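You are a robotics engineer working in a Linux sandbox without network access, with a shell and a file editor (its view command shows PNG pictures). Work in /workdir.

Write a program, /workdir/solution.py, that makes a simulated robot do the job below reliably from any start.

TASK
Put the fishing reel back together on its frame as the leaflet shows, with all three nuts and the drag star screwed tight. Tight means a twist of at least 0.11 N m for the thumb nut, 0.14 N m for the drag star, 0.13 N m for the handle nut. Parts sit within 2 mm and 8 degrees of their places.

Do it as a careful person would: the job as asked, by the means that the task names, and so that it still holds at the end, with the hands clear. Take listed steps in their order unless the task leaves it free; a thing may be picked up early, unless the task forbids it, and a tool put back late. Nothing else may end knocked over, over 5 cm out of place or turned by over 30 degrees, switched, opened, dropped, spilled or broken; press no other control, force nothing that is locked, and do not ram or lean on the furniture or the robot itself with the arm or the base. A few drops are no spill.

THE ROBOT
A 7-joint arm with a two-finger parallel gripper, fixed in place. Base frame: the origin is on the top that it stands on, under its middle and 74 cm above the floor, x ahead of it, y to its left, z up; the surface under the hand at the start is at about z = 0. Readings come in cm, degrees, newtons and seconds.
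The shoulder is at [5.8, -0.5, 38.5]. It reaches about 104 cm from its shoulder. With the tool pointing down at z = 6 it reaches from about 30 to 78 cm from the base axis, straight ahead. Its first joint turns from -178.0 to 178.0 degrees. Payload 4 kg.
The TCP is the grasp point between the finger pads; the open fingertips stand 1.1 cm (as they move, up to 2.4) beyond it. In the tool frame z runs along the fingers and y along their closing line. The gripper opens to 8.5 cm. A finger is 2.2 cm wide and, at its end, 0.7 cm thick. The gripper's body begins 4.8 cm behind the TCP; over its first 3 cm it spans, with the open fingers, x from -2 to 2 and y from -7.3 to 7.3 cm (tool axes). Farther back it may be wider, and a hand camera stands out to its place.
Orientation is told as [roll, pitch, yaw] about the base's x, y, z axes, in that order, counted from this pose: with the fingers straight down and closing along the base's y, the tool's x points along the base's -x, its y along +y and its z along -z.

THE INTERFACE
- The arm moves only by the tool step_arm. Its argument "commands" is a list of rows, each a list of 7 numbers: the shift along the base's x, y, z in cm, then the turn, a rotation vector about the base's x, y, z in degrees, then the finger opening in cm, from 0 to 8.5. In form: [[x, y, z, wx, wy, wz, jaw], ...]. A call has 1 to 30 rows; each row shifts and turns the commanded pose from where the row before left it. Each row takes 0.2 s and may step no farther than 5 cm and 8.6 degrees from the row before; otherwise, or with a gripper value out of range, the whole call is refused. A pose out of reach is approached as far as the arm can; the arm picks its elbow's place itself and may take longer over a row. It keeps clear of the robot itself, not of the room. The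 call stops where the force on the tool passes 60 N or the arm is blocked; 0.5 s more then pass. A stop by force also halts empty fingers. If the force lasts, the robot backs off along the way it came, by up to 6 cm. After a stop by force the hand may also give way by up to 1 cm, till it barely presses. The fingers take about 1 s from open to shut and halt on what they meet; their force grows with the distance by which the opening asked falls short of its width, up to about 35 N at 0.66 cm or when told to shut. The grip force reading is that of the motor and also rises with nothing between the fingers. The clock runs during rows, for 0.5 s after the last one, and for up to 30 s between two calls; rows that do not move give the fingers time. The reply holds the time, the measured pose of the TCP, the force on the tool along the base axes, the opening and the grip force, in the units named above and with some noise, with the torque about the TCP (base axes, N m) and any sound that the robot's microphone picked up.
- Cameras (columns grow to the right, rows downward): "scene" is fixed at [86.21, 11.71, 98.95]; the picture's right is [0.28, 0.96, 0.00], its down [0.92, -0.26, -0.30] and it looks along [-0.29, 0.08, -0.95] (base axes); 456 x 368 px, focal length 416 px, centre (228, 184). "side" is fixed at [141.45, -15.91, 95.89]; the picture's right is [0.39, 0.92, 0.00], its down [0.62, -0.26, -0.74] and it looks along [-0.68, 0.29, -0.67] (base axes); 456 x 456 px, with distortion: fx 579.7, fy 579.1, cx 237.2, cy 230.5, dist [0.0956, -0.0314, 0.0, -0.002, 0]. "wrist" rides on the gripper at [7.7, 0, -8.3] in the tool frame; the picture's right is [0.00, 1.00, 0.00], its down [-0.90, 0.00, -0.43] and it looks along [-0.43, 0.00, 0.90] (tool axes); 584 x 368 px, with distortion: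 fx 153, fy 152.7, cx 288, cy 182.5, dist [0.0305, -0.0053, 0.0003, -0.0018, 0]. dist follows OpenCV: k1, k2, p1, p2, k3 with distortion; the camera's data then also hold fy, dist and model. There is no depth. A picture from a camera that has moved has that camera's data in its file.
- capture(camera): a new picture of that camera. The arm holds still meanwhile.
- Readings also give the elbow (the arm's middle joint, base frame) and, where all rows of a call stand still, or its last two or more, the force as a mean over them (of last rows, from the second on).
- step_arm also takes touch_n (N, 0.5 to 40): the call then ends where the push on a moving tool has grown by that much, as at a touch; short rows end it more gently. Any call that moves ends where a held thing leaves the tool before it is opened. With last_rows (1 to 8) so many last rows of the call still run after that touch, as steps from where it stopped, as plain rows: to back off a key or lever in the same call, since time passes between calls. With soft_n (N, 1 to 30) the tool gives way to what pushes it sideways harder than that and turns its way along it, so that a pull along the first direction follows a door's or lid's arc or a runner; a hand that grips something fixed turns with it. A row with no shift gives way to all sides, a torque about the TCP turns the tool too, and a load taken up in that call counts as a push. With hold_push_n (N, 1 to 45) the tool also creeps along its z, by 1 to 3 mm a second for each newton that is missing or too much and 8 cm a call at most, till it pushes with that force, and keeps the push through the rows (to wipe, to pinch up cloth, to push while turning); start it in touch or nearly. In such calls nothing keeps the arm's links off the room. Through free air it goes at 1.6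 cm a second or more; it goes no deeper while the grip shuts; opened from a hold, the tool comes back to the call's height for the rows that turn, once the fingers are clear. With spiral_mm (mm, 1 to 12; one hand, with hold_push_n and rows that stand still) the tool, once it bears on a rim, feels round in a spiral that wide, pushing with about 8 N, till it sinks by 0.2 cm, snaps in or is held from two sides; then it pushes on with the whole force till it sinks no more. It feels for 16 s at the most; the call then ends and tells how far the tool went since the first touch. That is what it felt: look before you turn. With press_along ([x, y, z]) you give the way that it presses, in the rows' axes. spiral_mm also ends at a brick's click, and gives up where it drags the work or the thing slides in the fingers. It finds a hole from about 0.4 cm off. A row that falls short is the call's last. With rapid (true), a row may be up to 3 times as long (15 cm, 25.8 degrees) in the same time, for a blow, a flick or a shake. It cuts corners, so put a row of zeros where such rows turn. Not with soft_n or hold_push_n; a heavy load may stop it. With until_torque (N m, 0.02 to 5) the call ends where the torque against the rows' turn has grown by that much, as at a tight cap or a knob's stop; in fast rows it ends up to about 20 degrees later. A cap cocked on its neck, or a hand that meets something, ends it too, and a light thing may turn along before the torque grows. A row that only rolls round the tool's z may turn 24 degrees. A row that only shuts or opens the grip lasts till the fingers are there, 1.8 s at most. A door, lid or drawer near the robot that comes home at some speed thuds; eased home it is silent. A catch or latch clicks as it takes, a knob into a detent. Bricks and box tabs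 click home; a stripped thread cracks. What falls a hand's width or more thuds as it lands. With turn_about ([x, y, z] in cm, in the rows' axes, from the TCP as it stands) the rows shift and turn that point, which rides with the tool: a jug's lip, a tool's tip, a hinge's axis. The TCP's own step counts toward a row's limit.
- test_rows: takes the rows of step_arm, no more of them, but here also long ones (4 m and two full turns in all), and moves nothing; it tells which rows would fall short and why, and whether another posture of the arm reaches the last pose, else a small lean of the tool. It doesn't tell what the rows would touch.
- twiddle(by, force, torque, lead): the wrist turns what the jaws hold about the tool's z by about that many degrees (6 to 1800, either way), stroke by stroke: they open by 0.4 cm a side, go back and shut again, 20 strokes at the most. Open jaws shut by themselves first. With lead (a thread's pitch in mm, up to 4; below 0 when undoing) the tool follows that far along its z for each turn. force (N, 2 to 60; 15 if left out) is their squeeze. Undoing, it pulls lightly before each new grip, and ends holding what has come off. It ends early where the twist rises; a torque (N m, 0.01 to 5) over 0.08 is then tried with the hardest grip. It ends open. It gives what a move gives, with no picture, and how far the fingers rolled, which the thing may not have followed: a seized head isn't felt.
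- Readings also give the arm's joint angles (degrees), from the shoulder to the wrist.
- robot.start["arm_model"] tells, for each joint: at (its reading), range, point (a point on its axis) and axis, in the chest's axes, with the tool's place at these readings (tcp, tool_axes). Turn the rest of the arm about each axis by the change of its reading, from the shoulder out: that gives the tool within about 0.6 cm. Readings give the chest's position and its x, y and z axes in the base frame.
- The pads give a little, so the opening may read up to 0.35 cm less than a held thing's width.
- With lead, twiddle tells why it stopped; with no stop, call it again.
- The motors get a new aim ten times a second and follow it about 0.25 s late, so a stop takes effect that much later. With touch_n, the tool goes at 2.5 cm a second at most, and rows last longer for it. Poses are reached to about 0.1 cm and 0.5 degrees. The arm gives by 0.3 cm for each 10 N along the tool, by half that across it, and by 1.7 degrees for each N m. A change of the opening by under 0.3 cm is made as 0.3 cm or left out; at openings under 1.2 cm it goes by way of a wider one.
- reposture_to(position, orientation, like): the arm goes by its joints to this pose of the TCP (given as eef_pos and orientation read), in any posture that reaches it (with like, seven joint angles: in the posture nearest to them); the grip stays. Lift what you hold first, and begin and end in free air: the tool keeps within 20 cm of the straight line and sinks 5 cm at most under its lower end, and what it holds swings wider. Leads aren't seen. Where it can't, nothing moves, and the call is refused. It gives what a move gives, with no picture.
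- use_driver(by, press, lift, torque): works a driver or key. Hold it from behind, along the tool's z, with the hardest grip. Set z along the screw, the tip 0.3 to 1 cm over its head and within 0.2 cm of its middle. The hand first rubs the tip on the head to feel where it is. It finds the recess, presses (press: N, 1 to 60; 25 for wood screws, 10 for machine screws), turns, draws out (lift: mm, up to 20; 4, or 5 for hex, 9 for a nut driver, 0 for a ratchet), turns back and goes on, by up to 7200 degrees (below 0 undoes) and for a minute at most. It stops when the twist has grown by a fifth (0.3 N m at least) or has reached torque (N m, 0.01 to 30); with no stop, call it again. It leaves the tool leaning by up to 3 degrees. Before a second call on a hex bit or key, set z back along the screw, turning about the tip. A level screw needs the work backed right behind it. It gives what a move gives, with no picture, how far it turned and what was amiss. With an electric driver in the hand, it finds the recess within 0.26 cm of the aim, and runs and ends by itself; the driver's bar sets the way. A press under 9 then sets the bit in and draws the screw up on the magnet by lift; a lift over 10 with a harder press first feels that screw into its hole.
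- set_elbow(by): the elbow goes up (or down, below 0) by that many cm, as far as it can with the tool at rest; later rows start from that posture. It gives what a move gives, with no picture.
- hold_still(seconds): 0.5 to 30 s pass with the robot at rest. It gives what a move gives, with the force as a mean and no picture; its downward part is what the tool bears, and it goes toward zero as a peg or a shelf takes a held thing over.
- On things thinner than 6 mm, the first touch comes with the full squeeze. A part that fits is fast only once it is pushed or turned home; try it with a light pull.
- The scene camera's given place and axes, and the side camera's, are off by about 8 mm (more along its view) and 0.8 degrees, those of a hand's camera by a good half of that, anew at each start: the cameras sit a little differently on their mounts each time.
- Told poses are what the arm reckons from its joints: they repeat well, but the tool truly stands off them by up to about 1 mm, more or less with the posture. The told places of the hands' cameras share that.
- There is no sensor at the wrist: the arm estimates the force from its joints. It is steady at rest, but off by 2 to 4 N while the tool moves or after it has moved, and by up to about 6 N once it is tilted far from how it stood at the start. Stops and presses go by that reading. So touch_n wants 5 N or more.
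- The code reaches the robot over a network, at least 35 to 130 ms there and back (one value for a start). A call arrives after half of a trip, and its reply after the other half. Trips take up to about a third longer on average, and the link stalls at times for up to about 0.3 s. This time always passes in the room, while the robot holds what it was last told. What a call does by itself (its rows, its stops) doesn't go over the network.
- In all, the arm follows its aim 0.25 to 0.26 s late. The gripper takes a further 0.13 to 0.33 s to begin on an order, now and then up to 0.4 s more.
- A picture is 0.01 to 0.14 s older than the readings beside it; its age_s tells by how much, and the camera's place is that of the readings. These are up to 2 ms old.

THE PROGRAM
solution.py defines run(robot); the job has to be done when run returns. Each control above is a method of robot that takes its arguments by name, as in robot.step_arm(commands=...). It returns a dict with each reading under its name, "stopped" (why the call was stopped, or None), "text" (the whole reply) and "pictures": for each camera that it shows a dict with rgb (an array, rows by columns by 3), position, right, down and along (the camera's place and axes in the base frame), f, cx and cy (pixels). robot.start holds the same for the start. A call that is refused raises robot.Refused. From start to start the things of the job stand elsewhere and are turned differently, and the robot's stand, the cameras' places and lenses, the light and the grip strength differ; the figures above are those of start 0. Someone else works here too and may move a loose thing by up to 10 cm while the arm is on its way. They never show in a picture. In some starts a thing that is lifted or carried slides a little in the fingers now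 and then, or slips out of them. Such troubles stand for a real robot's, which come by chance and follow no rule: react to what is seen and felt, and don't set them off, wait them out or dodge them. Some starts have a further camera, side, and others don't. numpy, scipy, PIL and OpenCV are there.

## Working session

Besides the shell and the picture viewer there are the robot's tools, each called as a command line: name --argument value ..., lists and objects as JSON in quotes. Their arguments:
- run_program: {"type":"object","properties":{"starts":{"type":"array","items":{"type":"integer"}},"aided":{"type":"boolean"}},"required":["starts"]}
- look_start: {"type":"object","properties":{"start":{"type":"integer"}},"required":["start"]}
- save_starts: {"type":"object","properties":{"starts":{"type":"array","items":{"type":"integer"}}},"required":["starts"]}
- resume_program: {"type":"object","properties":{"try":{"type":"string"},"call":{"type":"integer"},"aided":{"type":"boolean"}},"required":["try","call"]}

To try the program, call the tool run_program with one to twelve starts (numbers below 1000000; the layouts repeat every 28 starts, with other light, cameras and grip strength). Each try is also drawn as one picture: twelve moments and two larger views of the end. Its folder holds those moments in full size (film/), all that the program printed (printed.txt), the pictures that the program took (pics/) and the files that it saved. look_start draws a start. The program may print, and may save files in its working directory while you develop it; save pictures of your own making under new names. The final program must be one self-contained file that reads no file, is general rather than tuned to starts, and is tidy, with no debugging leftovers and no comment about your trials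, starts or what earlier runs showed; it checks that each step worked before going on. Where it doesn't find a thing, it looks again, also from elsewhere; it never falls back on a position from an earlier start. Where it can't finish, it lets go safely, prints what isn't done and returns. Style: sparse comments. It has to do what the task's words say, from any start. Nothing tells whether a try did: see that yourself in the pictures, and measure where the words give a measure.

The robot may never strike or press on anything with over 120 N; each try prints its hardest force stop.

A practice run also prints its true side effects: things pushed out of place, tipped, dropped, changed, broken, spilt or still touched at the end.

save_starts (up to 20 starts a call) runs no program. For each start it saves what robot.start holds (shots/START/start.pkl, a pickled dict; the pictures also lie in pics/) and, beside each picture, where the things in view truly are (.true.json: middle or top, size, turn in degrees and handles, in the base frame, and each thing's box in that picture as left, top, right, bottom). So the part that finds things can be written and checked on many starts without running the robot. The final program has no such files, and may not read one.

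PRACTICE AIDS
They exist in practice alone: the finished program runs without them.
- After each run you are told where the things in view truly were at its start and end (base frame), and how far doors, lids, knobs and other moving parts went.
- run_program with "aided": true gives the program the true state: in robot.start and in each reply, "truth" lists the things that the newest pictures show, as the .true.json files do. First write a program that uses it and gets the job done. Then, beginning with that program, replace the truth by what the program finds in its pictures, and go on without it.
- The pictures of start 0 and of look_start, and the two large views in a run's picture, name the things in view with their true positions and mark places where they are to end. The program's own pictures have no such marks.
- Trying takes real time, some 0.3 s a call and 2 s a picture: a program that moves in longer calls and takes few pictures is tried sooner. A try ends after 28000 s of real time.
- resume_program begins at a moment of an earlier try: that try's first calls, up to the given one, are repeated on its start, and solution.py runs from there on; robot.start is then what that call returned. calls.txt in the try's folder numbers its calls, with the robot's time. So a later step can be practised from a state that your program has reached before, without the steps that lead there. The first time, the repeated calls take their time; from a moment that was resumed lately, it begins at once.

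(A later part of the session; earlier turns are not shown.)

View /workdir/pics/m.png

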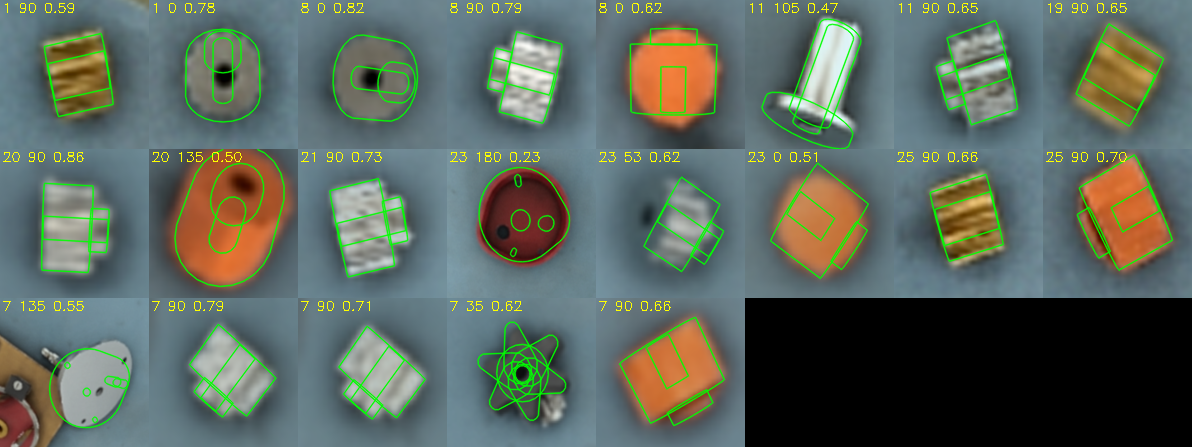

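```bash
cd /workdir; ls; ls src dev; wc -l src/*; cat src/a_base.py src/b_parts.py
```

```text
__pycache__
dev
pics
runs
shots
solution.py
src
start0
dev:
__pycache__
ba1.py
build.sh
devtail.py
ed.py
exp_asm.py
frames.pkl
g1.py
g2.py
layouts.pkl
leaf.py
load.py
m19.npy
m_data.py
m_drop.py
m_main.py
reproj.pkl
src_v1
stat1.py
t_bias.py
t_crop.py
t_dims.py
t_fallen.py
t_hand.py
t_lp.py
t_lying.py
t_plan.py
t_reproj.py
t_res.py
t_search.py
t_show.py
t_slide.py
t_truth.py
t_yaw.py
v.py
vis.py
xlib.py

src:
a_base.py
b_parts.py
c_arm.py
d_view.py
e_fit.py
f_search.py
g_bench.py
h_job.py
  121 src/a_base.py
  172 src/b_parts.py
  253 src/c_arm.py
   89 src/d_view.py
  153 src/e_fit.py
  208 src/f_search.py
  188 src/g_bench.py
  276 src/h_job.py
 1460 total
"""Reassembles the fishing reel. Lengths are in cm and angles in degrees; poses are 4x4 matrices."""
import itertools
import re
from contextlib import suppress
from dataclasses import dataclass, replace

import cv2
import numpy as np
from scipy.optimize import least_squares
from scipy.spatial.transform import Rotation

UP = np.array([0., 0., 1.])
TOOL_DOWN = np.diag([-1., 1., -1.])


class Trouble(Exception):
    """A step did not work out, and may be tried again."""


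class Slip(Trouble):
    """What the hand held has left it."""


class Impasse(Exception):
    """The job cannot be finished."""


# ---------------------------------------------------------------- geometry

def spin(vector):
    return cv2.Rodrigues(np.radians(np.asarray(vector, float)))[0]


def spin_of(axes):
    return Rotation.from_matrix(axes).as_rotvec(degrees=True)


def rz(angle):
    return spin([0, 0, angle])


def ry(angle):
    return spin([0, angle, 0])


def wrap(angle, period=360):
    return (angle + period / 2) % period - period / 2


def heading(vector):
    return np.degrees(np.arctan2(vector[1], vector[0]))


def pose(place=(0, 0, 0), axes=np.eye(3)):
    result = np.eye(4)
    result[:3, :3], result[:3, 3] = axes, place
    return result


def flat(x, y, yaw=0., z=0.):
    return pose((x, y, z), rz(yaw))


def shifted(where, by):
    return pose(by) @ where


def raised(where, by):
    return shifted(where, by * UP)


def apply(where, points):
    return np.asarray(points, float) @ where[:3, :3].T + where[:3, 3]


def inverse(where):
    return pose(-where[:3, 3] @ where[:3, :3], where[:3, :3].T)


def apart(a, b):
    return np.linalg.norm(a[:2, 3] - b[:2, 3])


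def distance(a, b):
    return np.linalg.norm(a[:3, 3] - b[:3, 3])


def upright(where):
    return where[2, 2] > .998


def slant(tool):
    """How far the fingers are from pointing straight down."""
    return np.degrees(np.arccos(np.clip(-tool[2, 2], -1, 1)))


def pointing(side, tilt=0.):
    """Tool axes with the camera toward the heading side and the fingers swung that way by tilt."""
    return rz(side + 180) @ ry(tilt) @ TOOL_DOWN


def bounds(points):
    return np.array([points.min(0), points.max(0)])


def circle(radius, x=0., y=0., corners=24):
    angles = np.linspace(0, 2 * np.pi, corners, endpoint=False)
    return np.c_[x + radius * np.cos(angles), y + radius * np.sin(angles)]


def rectangle(length, width, x=0., y=0.):
    return np.array([[1, 1], [-1, 1], [-1, -1], [1, -1]]) * [length / 2, width / 2] + [x, y]


def hull(*outlines):
    return cv2.convexHull(np.vstack(outlines).astype('f4'))[:, 0].astype(float)


def level(outline, z):
    return np.c_[outline, np.full(len(outline), z)]

# ---------------------------------------------------------------- the things

# Colours are given as multiples of the table's colour.
TABLE = (1., 1., 1.)
PALE = (1.6, 1.3, 1.19)
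STEEL = (1.33, 1.07, .94)
CHROME = (.95, .79, .69)
DARK = (.53, .43, .39)
BLACK = (.38, .32, .3)
HOLE = (.33, .29, .26)
BRASS = (1.5, .97, .42)
WOOD = (1.45, .92, .53)
RED = (1.1, .39, .35)
ORANGE = (1.9, .82, .42)
LINE = (1.25, 1.1, .33)
PAPER = (1.75, 1.4, 1.17)
METALS = STEEL, CHROME, BRASS


@dataclass
class Solid:
    """A convex prism; a hole is a solid of which only the ends show."""
    outline: np.ndarray
    bottom: float
    top: float
    colour: tuple
    hole: bool = False

    @property
    def ends(self):
        return np.vstack([level(self.outline, self.bottom), level(self.outline, self.top)])


def rod(radius, bottom, top, colour, x=0., y=0.):
    return Solid(circle(radius, x, y), bottom, top, colour)


def bore(radius, bottom, top, x=0., y=0.):
    return Solid(circle(radius, x, y, 16), bottom, top, HOLE, True)


@dataclass
class Grip:
    """Where the fingertips go in the part's axes, the headings that the hand may have there, how far it may tilt,
    and whether it comes from the part's underside."""
    place: tuple
    width: float
    sides: tuple = range(0, 360, 15)
    steepest: float = 90.
    under: bool = False


@dataclass(eq=False)
class Kind:
    """A shape with the height of the face that shows from above. The first grip is the one to fit it with;
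    symmetry is the turn after which it looks the same, and leans are the other ways in which it may rest."""
    name: str
    solids: list
    face: float
    grips: tuple = ()
    symmetry: int = 0
    leans: tuple = ()

    def __post_init__(self):
        self.cloud = np.vstack([surface_points(s) for s in self.solids if not s.hole])
        self.radius = np.hypot(self.cloud[:, 0], self.cloud[:, 1]).max()
        self.colours = list(dict.fromkeys(s.colour for s in self.solids))
        self.palette = np.array([TABLE] + [np.multiply(c, light) for c in self.colours for light in (1, .75)])
        self.ends = np.vstack([s.ends for s in self.solids])

    def middle(self, standing):
        return np.r_[bounds(self.ends).mean(0)[:2], self.face if standing else self.cloud[:, 2].mean()]

    def resting(self, lean):
        """The pose in which it rests on the ground with its middle over the origin."""
        axes = spin((lean, 0, 0))
        return pose(-np.r_[(axes @ self.middle(lean < 45))[:2], (self.ends @ axes[2]).min()], axes)


def surface_points(solid):
    closed = np.vstack([solid.outline, solid.outline[:1]])
    run = np.r_[0, np.cumsum(np.linalg.norm(np.diff(closed, axis=0), axis=1))]
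    spacing = .5 if run[-1] < 60 else 1.2
    stations = np.linspace(0, run[-1], max(8, int(run[-1] / spacing)), endpoint=False)
    rim = np.c_[np.interp(stations, run, closed[:, 0]), np.interp(stations, run, closed[:, 1])]
    heights = np.linspace(solid.bottom, solid.top, 2 + int((solid.top - solid.bottom) / (3 * spacing)))
    inner = (rim[::2] + rim.mean(0)) / 2
    return np.vstack([level(rim, z) for z in heights] + [level(inner, solid.top)])


STUDS = [(-3.55, .62), (3.55, .62)]
SHAFT = (0., -2.8)
SCREWS = [(x, y, 2.05) for x in (-6.8, 6.8) for y in (-4.5, 4.5)]
EGG = hull(circle(4.4, corners=48), circle(2.4, *SHAFT, corners=32))
LOBES = [hull(circle(.85, *at * .4, corners=12), circle(.36, *at * 1.92, corners=12)) for at in circle(1, corners=6)]

FRAME = Kind('frame', [
    Solid(rectangle(16, 11.4), 0, 2, WOOD), *[rod(.42, 2, 2.05, STEEL, x, y) for x, y, _ in SCREWS],
    rod(4.5, 2, 2.6, CHROME), rod(4.05, 2.6, 2.61, RED), rod(1.15, 2.6, 3.2, BRASS), bore(.45, 2.6, 3.2),
    *[Solid(rectangle(1.7, 2, x), 2, 3.4, BLACK) for x in (-5.3, 5.3)],
    *[rod(.42, 3.4, 3.5, STEEL, x) for x in (-5.43, 5.43)],
    Solid(rectangle(2.5, .5, 0, 3.75), 4.4, 6.6, STEEL), Solid(rectangle(6.5, .4, 0, 4.65), 4.8, 6.2, STEEL),
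    *[rod(.3, 2.6, 8.4, CHROME, x, y) for x, y in [(-1.25, 3.5), (1.25, 3.5), (-2.1, -3.05), (2.1, -3.05)]],
    *[rod(.4, 2.6, 8.4, CHROME, *at) for at in STUDS], *[rod(.22, 8.4, 13, STEEL, *at) for at in STUDS]],
    2.2, symmetry=180)
SPOOL = Kind('line spool', [
    rod(.4, 0, .9, CHROME), rod(2.87, .9, 1.1, STEEL), rod(2.6, 1.1, 5.5, LINE), rod(2.87, 5.5, 5.7, STEEL),
    rod(.4, 5.7, 8.1, CHROME)], 5.7, [Grip((0, 0, 6.15), .78)], leans=(19, 90))
PLATE = Kind('bridge plate', [
    Solid(EGG, 0, .5, PALE), bore(.42, 0, .5), *[bore(.28, 0, .5, *at) for at in STUDS],
    rod(.4, .5, 4.7, CHROME, *SHAFT), rod(.3, 4.7, 7.3, CHROME, *SHAFT)], .5, [Grip((*SHAFT, 1.2), .8)], 360)
PINION = Kind('pinion', [rod(.8, 0, 1.4, BRASS), bore(.42, 0, 1.4)], 1.4, [Grip((0, 0, .1), 1.52)], leans=(90,))
GEAR = Kind('main gear', [rod(1.8, 0, 1, BRASS), bore(.42, 0, 1)], 1., [Grip((0, 0, .1), 3.45)])
WASHER = Kind('drag washer', [rod(1.4, 0, .3, DARK), bore(.42, 0, .3)], .3, [Grip((0, 0, -.25), 2.8)])
SLEEVE = Kind('drag sleeve', [rod(1.4, 0, .3, CHROME), rod(.65, .3, 2.8, STEEL), bore(.42, 0, 2.8)],
              .3, [Grip((0, 0, .7), 1.29)], leans=(107,))
COVER = Kind('side cover', [
    Solid(EGG, 0, 2.3, RED), bore(.75, 0, 2.3, *SHAFT), *[bore(.28, 0, 2.3, *at) for at in STUDS],
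    rod(.93, 2.3, 3.6, STEEL)], 2.3, [Grip((0, 0, 2.55), 1.8)], 360)
THUMB_NUT = Kind('thumb nut', [rod(.45, 0, .4, STEEL), rod(.9, .4, 1.5, STEEL), bore(.24, 0, 1.5)], 1.5,
                 [Grip((0, 0, .1), 1.74), Grip((0, 0, 1.45), 1.74, under=True)], leans=(48, 90, 180))
STAR = Kind('drag star', [rod(1.3, 0, .8, DARK), *[Solid(lobe, 0, .8, DARK) for lobe in LOBES], bore(.38, 0, .8)], .8,
            [Grip((0, 0, .05), 4.18, range(0, 360, 60), 0), Grip((0, 0, .05), 4.5, range(30, 360, 60))], 60)
HANDLE = Kind('paddle handle', [
    Solid(hull(circle(.88, -4.75), circle(.88, 4.75)), 0, .45, STEEL), bore(.33, 0, .45),
    *[rod(.9, .45, 3, BLACK, x) for x in (-4.75, 4.75)]], .8,
    [Grip((0, 0, 0), 1.78, (0, 180)), Grip((-4.75, 0, .7), 1.8), Grip((4.75, 0, .7), 1.8)], 180, (90,))
HANDLE_NUT = Kind('handle nut', [rod(1.03, 0, 1.48, ORANGE), rod(.55, 1.48, 1.8, ORANGE), bore(.3, 0, 1)], 1.48,
                  [Grip((0, 0, .1), 2.07), Grip((0, 0, 1.45), 2.07, under=True)], leans=(90, 140, 180))
BLOCK = Kind('spool block', [Solid(rectangle(7, 7), 0, 1.4, WOOD), bore(.5, 0, 1.4)], 1.4, symmetry=90)
PEG = Kind('washer peg', [Solid(rectangle(4, 4), 0, .8, WOOD), rod(.8, .8, 1.5, WOOD), rod(.35, 1.5, 2.1, WOOD)],
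           .8, symmetry=90)
PEGGED = Kind('washer on its peg', PEG.solids + [rod(1.4, 1.5, 1.8, DARK)], .8, symmetry=90)
BLOCKED = Kind('spool in its block', BLOCK.solids[:1] + [replace(s, bottom=s.bottom + .5, top=s.top + .5)
                                                         for s in SPOOL.solids[1:]], 6.2, symmetry=90)
STACKS = {PEGGED: {PEG: 0, WASHER: 1.5}, BLOCKED: {BLOCK: 0, SPOOL: .5}}
SCREW = Kind('screw head', [rod(.42, -.05, 0, STEEL)], 0.)
BUSHING = Kind('bushing', [rod(1.15, -.6, 0, BRASS), bore(.45, -.6, 0)], 0.)
MARKS = [(SCREW, at) for at in SCREWS] + [(SCREW, (x, 0, 3.5)) for x in (-5.43, 5.43)] + [(BUSHING, (0, 0, 3.2))]


def sheet_points(across, up):
    """Points of the leaflet's sloping sheet, in its own axes."""
    across, up = np.broadcast_arrays(across, up)
    return np.stack([across, up * .47 - 9.65, up * .883], -1).reshape(-1, 3)


LEAFLET = Kind('leaflet', [Solid(rectangle(42, 19.3 - .73 * z, 0, .165 * z), z, z + 1.5, PAPER)
                           for z in np.arange(0, 26, 1.5)], 26.5)


@dataclass
class Seat:
    """A part's place in the frame's axes, the heights of its foot where it first meets a rod and where it
    comes to rest unturned, and for a nut the twist that is tight in N m and the pitch in mm."""
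    kind: Kind
    place: tuple
    entry: float
    rest: float = None
    tight: float = 0.
    lead: float = 0.

    def __post_init__(self):
        self.rest = self.rest or self.place[2]


SEATS = [
    Seat(SPOOL, (0, 0, 2.5), 13), Seat(PLATE, (0, 0, 8.4), 13), Seat(PINION, (0, 0, 8.9), 13),
    Seat(GEAR, (*SHAFT, 8.9), 15.7), Seat(WASHER, (*SHAFT, 9.9), 15.7), Seat(SLEEVE, (*SHAFT, 10.2), 15.7),
    Seat(COVER, (0, 0, 8.9), 15.7), *[Seat(THUMB_NUT, (*stud, 11.3), 13, 11.8, .11, .8) for stud in STUDS],
    Seat(STAR, (*SHAFT, 13), 15.7, 13.4, .14, 1.25), Seat(HANDLE, (*SHAFT, 13.9), 15.7),
    Seat(HANDLE_NUT, (*SHAFT, 14.4), 15.7, 15, .13, 1)]
```

```bash
cd /workdir; cat src/c_arm.py src/d_view.py
```

```text
# ---------------------------------------------------------------- the arm

CAMERA = np.array([7.7, 0., -8.3])
TOUCH = 8.
HIGHEST_SWING = 78      # beyond this turn of the first joint the upper arm nears the stand's pole
STAND = Kind('stand', [Solid(rectangle(21, 34.5, 1.5, 4.75), 7, 10, DARK), rod(11, 0, 7, DARK),
                       rod(4.8, 10, 30, DARK, 6), rod(3.2, 10, 70, DARK, -5.5, 17.5)], 10.)
STAND.cloud = np.vstack([STAND.cloud, *itertools.product(np.arange(-3, 12, 1.5), np.arange(-12, 22, 1.5), (7, 10))])


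def fingertip(opening):
    """How far the fingertips stand beyond the TCP."""
    return np.sqrt(5.75 ** 2 - (opening / 2 - .55) ** 2) - 3.3


def hand_boxes(opening):
    """The hand as boxes in tool axes, each a low and a high corner; the two pads come first."""
    tip, half = fingertip(opening), opening / 2
    pad = np.array([(-1.1, half, tip - 3.75), (1.1, half + .75, tip)])
    link = np.array([(-1.8, half + .1, tip - 7.2), (1.8, half + 3.2, tip - 3.7)])
    return np.array([
        pad, np.sort(pad * [1, -1, 1], 0), link, np.sort(link * [1, -1, 1], 0),
        [(-2, -7.3, -9), (2, 7.3, -4.8)], [(-4.4, -4.4, -31), (4.4, 4.4, -7.8)],
        [(-6.2, -2.2, -12), (10, 2.2, -7.4)], [(0, -4.8, -17), (8.5, 4.8, -12)]])


def corners(box):
    return np.array(list(itertools.product(*np.transpose(box))))


def segment_gap(points, a, b):
    share = np.clip((points - a) @ (b - a) / np.dot(b - a, b - a), 0, 1)
    return np.linalg.norm(points - a - share[:, None] * (b - a), axis=1).min()


@dataclass
class Load:
    """What the hand holds: its pose in the tool's axes as reckoned and as first seen, its box and its width."""
    held: np.ndarray
    seen: np.ndarray
    box: np.ndarray
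    width: float


def box_gap(boxes, where, points):
    local = (points - where[:3, 3]) @ where[:3, :3]
    local = local[(abs(local[:, :2]) < 16).all(1) & (local[:, 2] < 16), None]
    outside = np.maximum(boxes[:, 0] - local, local - boxes[:, 1])
    return (np.linalg.norm(np.maximum(outside, 0), axis=2) + np.minimum(outside.max(2), 0)).min(initial=9.)


def lowest(boxes, where):
    return where[2, 3] + np.minimum(boxes[:, 0] * where[2, :3], boxes[:, 1] * where[2, :3]).sum(1).min()


class Arm:
    def __init__(self, robot):
        self.robot = robot
        model = robot.start['arm_model']
        points = np.array(model['point']) + robot.start['chest position']
        tcp = np.array(model['tcp']) + robot.start['chest position']
        self.shoulder = np.r_[points[0, :2], points[1, 2]]
        self.links = np.linalg.norm(np.diff([points[1], points[3], points[5], tcp], axis=0), axis=1)
        self.limits = np.array(model['range'], float) + [4, -4]
        self.obstacles = STAND.cloud
        self.floor = 0.
        self.load = None
        self.note(robot.start)
        self.aim, self.jaw = self.tool, min(self.width, 8.5)

    def note(self, reply):
        self.reply = reply
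        axes = Rotation.from_euler('xyz', reply['orientation'], degrees=True).as_matrix() @ TOOL_DOWN
        self.tool = pose(reply['eef_pos'], axes)
        self.joints = np.array(reply['joint angles'], float)
        self.width = reply['gripper_width']
        if self.load and (abs(self.width - self.load.width) > .6 or 'left the tool' in (reply['stopped'] or '')):
            self.load, self.aim = None, self.tool
            raise Slip('it slipped out of the fingers')
        return reply

    def bearing(self, place):
        return heading(place[:2] - self.shoulder[:2])

    def reach(self, place):
        return np.linalg.norm(place[:2] - self.shoulder[:2])

    def skeleton(self, joints):
        """The elbow, the wrist and the tool's pose at these joint angles."""
        upper = rz(joints[0]) @ ry(joints[1])
        fore = upper @ rz(-joints[2]) @ ry(joints[3])
        axes = fore @ rz(-joints[4]) @ ry(joints[5]) @ rz(180 - joints[6])
        elbow = self.shoulder + self.links[0] * upper[:, 2]
        wrist = elbow + self.links[1] * fore[:, 2]
        return elbow, wrist, pose(wrist + self.links[2] * axes[:, 2], axes)

    def solve(self, goal, strict=True):
        """Joint angles for a tool pose, the elbow as high as the pole allows; None if out of reach."""
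        upper_arm, forearm, hand = self.links
        span = goal[:3, 3] - hand * goal[:3, 2] - self.shoulder
        length = np.linalg.norm(span)
        if not 26 < length < upper_arm + forearm - .7:
            return None
        along = span / length
        above = UP - along[2] * along
        above /= np.linalg.norm(above)
        lean = np.arccos((upper_arm ** 2 + length ** 2 - forearm ** 2) / (2 * upper_arm * length))
        for swivel in range(0, 75, 4):
            arm = np.cos(lean) * along + np.sin(lean) * spin(along * swivel) @ above
            first = heading(span) + wrap(heading(arm) - heading(span), 180)
            if first <= HIGHEST_SWING:
                break
        second = np.degrees(np.arctan2(arm @ rz(first)[:, 0], arm[2]))
        upper = rz(first) @ ry(second)
        fore = (span - upper_arm * arm) @ upper / forearm
        third, fourth = -heading(fore), np.degrees(np.arccos(np.clip(fore[2], -1, 1)))
        rest = (upper @ rz(-third) @ ry(fourth)).T @ goal[:3, :3]
        fifth = -wrap(heading(rest[:, 2]), 180)
        rest = rz(fifth) @ rest
        sixth = np.degrees(np.arctan2(rest[0, 2], rest[2, 2]))
        seventh = wrap(180 - heading((ry(-sixth) @ rest)[:, 0]))
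        joints = np.array([first, second, third, fourth, fifth, sixth, seventh])
        fits = (joints > self.limits[:, 0]).all() and (joints < self.limits[:, 1]).all()
        fits = fits and first <= HIGHEST_SWING and (abs(sixth) > 10 or abs(fifth) < 20)
        return joints if fits or not strict else None

    def clearance(self, tool, opening=None, load=None, obstacles=None, elbow=None):
        """The least gap between the table or the obstacles and the hand, what it holds and the forearm."""
        boxes = hand_boxes(self.jaw if opening is None else opening)
        points = self.obstacles if obstacles is None else obstacles
        gaps = [box_gap(boxes, tool, points), lowest(boxes[2:], tool)]
        if self.floor:
            gaps.append(lowest(boxes, tool) - self.floor)
        if load:
            gaps += [box_gap(load.box[None], tool @ load.held, points), lowest(load.box[None], tool @ load.held)]
        if elbow is not None:
            wrist = tool[:3, 3] - self.links[2] * tool[:3, 2]
            gaps += [segment_gap(points, wrist, elbow) - 6, wrist[2] - 6]
        return min(gaps)

    def free(self, tool, margin, strict=True, **hand):
        joints = self.solve(tool, strict)
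        return joints is not None and self.clearance(tool, elbow=self.skeleton(joints)[0], **hand) >= margin

    def rows(self, start, goal, pace):
        shift, turn = goal[:3, 3] - start[:3, 3], spin_of(goal[:3, :3] @ start[:3, :3].T)
        count = max(1, int(np.ceil(max(np.linalg.norm(shift) / pace, np.linalg.norm(turn) / 8))))
        return [[*map(float, np.r_[shift, turn] / count), float(self.jaw)] for _ in range(count)]

    def send(self, rows, goal, **options):
        """Runs the rows and tells whether they came to their end."""
        for first in range(0, len(rows), 30):
            if self.note(self.robot.step_arm(commands=rows[first:first + 30], **options))['stopped']:
                self.aim = self.tool
                return False
        self.aim = goal
        return True

    def move(self, goal, pace=4.):
        if not self.send(self.rows(self.aim, goal, pace), goal) and distance(self.tool, goal) > 1:
            raise Trouble('the arm was stopped on its way')

    def touch(self, goal, pace):
        """Moves toward the goal till the hand, or what it holds, meets something."""
        self.send(self.rows(self.aim, goal, pace), goal, touch_n=TOUCH)

    def settle(self, goal, pace=2.):
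        """Moves to the goal and takes out what the readings still differ by."""
        self.move(goal, pace)
        for _ in range(3):
            turn = np.linalg.norm(spin_of(goal[:3, :3] @ self.tool[:3, :3].T))
            if apart(goal, self.tool) < .03 and abs(goal[2, 3] - self.tool[2, 3]) < .06 and turn < .35:
                break
            self.aim = self.tool
            self.move(goal)

    def grip(self, opening):
        self.jaw = float(np.clip(opening, 0, 8.5))
        self.note(self.robot.step_arm(commands=[[0, 0, 0, 0, 0, 0, self.jaw]]))
        return self.width

    def feel_round(self, width):
        """Presses down and feels round for a hole."""
        self.note(self.robot.step_arm(commands=[[0, 0, 0, 0, 0, 0, self.jaw]] * 3, hold_push_n=10, spiral_mm=width,
                                      press_along=[0, 0, -1]))
        self.aim = self.tool

    def twiddle(self, by, torque, lead):
        reply = self.note(self.robot.twiddle(by=by, torque=torque, lead=lead))
        self.aim, self.jaw = self.tool, self.width
        return reply

    def sweep(self, start, end):
        count = int(abs(end - start).max() / 3) + 2
        return [self.skeleton(start + share * (end - start)) for share in np.linspace(0, 1, count)]

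    def exits(self, tool, joints, hand):
        """Poses above or behind this one that it reaches unhindered in a straight line, with their joint angles."""
        found, margin = [(0, tool, joints)], min(self.clearance(tool, **hand) - .3, .5)
        ways = [UP] if slant(tool) < 8 else [UP, -tool[:3, 2], rz(heading(-tool[:3, 2])) @ (.97, 0, .24)]
        for way in ways:
            for length in range(1, 33):
                spot = shifted(tool, way * length)
                if not self.free(spot, margin, strict=False, **hand):
                    break
                if length % 3 == 0:
                    found.append((length, spot, joints + wrap(self.solve(spot, False) - joints)))
        return [f for f in found if self.clearance(f[1], **hand) >= 1.5]

    def route(self, goal, hand):
        """How far and where to go straight out, and the postures to swing through from there."""
        ways = itertools.product(self.exits(self.aim, self.joints, hand), self.exits(goal, self.solve(goal), hand))
        ways = sorted(ways, key=lambda pair: pair[0][0] + pair[1][0])
        for detour in (False, True):
            for (length, out, start), (_, into, end) in ways:
                legs = [(into, end)]
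                if detour:
                    bearing = (self.bearing(out[:3, 3]) + self.bearing(into[:3, 3])) / 2
                    via = pose(self.shoulder + rz(bearing) @ (45, 0, 0), pointing(bearing))
                    legs.insert(0, (via, self.solve(via)))
                postures = [start] + [joints for _, joints in legs]
                if all(self.clearance(tool, elbow=elbow, **hand) >= 1.5
                       for a, b in zip(postures, postures[1:]) for elbow, _, tool in self.sweep(a, b)):
                    return length, out, legs
        raise Trouble('no clear way for the arm')

    def swing(self, goal, joints):
        """Goes by the joints to a posture."""
        angles = Rotation.from_matrix(goal[:3, :3] @ TOOL_DOWN).as_euler('xyz', degrees=True)
        try:
            self.note(self.robot.reposture_to(position=goal[:3, 3].tolist(), orientation=angles.tolist(),
                                              like=joints.tolist()))
            self.aim = self.tool if self.reply['stopped'] else goal
        except self.robot.Refused:
            path = [self.aim] + [tool for _, _, tool in self.sweep(self.joints, joints)[2:-1:2]]
            self.send([row for a, b in zip(path, path[1:] + [goal]) for row in self.rows(a, b, 4.5)], goal)
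            if abs(self.joints[2] - joints[2]) > 20:
                self.note(self.robot.set_elbow(by=20))
        if distance(self.tool, goal) > 1:
            raise Trouble('the arm fell short of its goal')

    def travel(self, goal):
        """Goes through free air to a pose, round what is known to be in the way."""
        for _ in range(4):
            length, out, legs = self.route(goal, dict(opening=min(self.width, 8.5), load=self.load))
            if not length:
                break
            self.move(out)
        for spot, joints in legs:
            self.swing(spot, joints)
        if not np.allclose(goal, self.aim):
            self.move(goal)

# ---------------------------------------------------------------- pictures

def table_colour(rgb):
    r, g, b = (rgb[::2, ::2].reshape(-1, 3) + 1.).T
    blue = (b > 1.13 * r) & (g > 1.05 * r) & (b > .95 * g) & (b > 60)
    return np.median(np.c_[r, g, b][blue] if blue.sum() > 200 else np.c_[r, g, b], 0)


def shades(colour):
    """Lightness, warmth and greenness, all zero on the table."""
    r, g, b = np.moveaxis(np.log(np.maximum(colour, 0) + .03) - .03, -1, 0)
    return np.stack([(r + g + b) / 3, r - b, g - (r + b) / 2], -1)


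def likeness(shade, colour, spread):
    return np.exp(-.5 * (((shade - shades(np.array(colour))) / spread) ** 2).sum(-1)).astype('f4')


class View:
    """A picture with its camera; mount corrects the told place and turn, in the camera's own axes."""

    def __init__(self, picture, mount=np.zeros(6), lens=None, opening=8.5):
        self.colour = (picture['rgb'] / table_colour(picture['rgb'])).astype('f4')
        self.focal = np.array([picture['f'], picture.get('fy', picture['f'])])
        self.centre = np.array([picture['cx'], picture['cy']])
        self.lens = np.r_[picture.get('dist', ()), np.zeros(5)][:5]
        axes = Rotation.from_matrix(np.transpose([picture['right'], picture['down'], picture['along']]))
        self.told = pose(picture['position'], axes.as_matrix())
        self.tool, self.opening = None if lens is None else self.told @ inverse(lens), opening
        self.correct(mount)
        self.clear = self.unhidden()

    def correct(self, mount):
        self.camera = self.told @ pose(mount[:3], spin(mount[3:]))
        self.place = self.camera[:3, 3]
        return self

    def project(self, points):
        local = (np.asarray(points, float) - self.place) @ self.camera[:3, :3]
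        x, y = np.moveaxis(np.clip(local[..., :2] / np.maximum(local[..., 2:], 1e-3), -9, 9), -1, 0)
        k1, k2, p1, p2, k3 = self.lens
        r2 = np.minimum(x * x + y * y, 6.)
        gain = 1 + r2 * (k1 + r2 * (k2 + r2 * k3))
        bent = [x * gain + 2 * p1 * x * y + p2 * (r2 + 2 * x * x), y * gain + p1 * (r2 + 2 * y * y) + 2 * p2 * x * y]
        return np.stack(bent, -1) * self.focal + self.centre

    def sample(self, image, points):
        pixels = self.project(points).astype('f4')
        return cv2.remap(image, pixels[..., 0], pixels[..., 1], cv2.INTER_LINEAR)

    def scale(self, point):
        """Pixels to a centimetre at that point."""
        return self.focal[0] / max((point - self.place) @ self.camera[:3, 2], 1.)

    def cover(self, mask, points, value=0):
        cv2.fillConvexPoly(mask, cv2.convexHull(self.project(points).round().astype('i4')), value)

    def unhidden(self, border=3):
        """One where the hand is not in the way."""
        mask = np.ones(self.colour.shape[:2], 'f4')
        if self.tool is not None:
            for box in hand_boxes(self.opening)[:5]:
                self.cover(mask, apply(self.tool, corners(box)))
        return cv2.erode(mask, np.ones((2 * border + 1,) * 2, 'u1'))


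def grid(middle, half, step, z):
    steps = np.arange(-round(half / step), round(half / step) + 1) * step
    x, y = np.meshgrid(middle[0] + steps, middle[1] + steps)
    return np.dstack([x, y, np.full_like(x, z)])


def spot_frame(view, middle, half):
    """The likeliest place of the frame, a red disc on a wooden board on the table, and its score."""
    places = grid(middle, half, .5, FRAME.face)
    shade = shades(view.sample(view.colour, places))
    wood, red = likeness(shade, WOOD, (.5, .25, .1)), likeness(shade, RED, (.5, .35, .2))
    table = likeness(shade, TABLE, (.55, .12, .06))
    best = 0., None
    for yaw in range(0, 180, 6):
        x, y, _ = np.moveaxis(grid((0, 0), 11, .5, 0) @ rz(yaw), -1, 0)
        radius, beyond = np.hypot(x, y), np.maximum(abs(x) - 8, abs(y) - 5.7)
        zones = [(wood, (beyond < -.4) & (radius > 5)), (red, (radius < 3.8) & (radius > 1.3)),
                 (table, (beyond > .6) & (beyond < 2))]
        score = np.prod([cv2.filter2D(image, -1, (zone / zone.sum()).astype('f4')) for image, zone in zones], 0)
        if score.max() > best[0]:
            best = score.max(), flat(*places.reshape(-1, 3)[score.argmax(), :2], yaw)
    return best
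```

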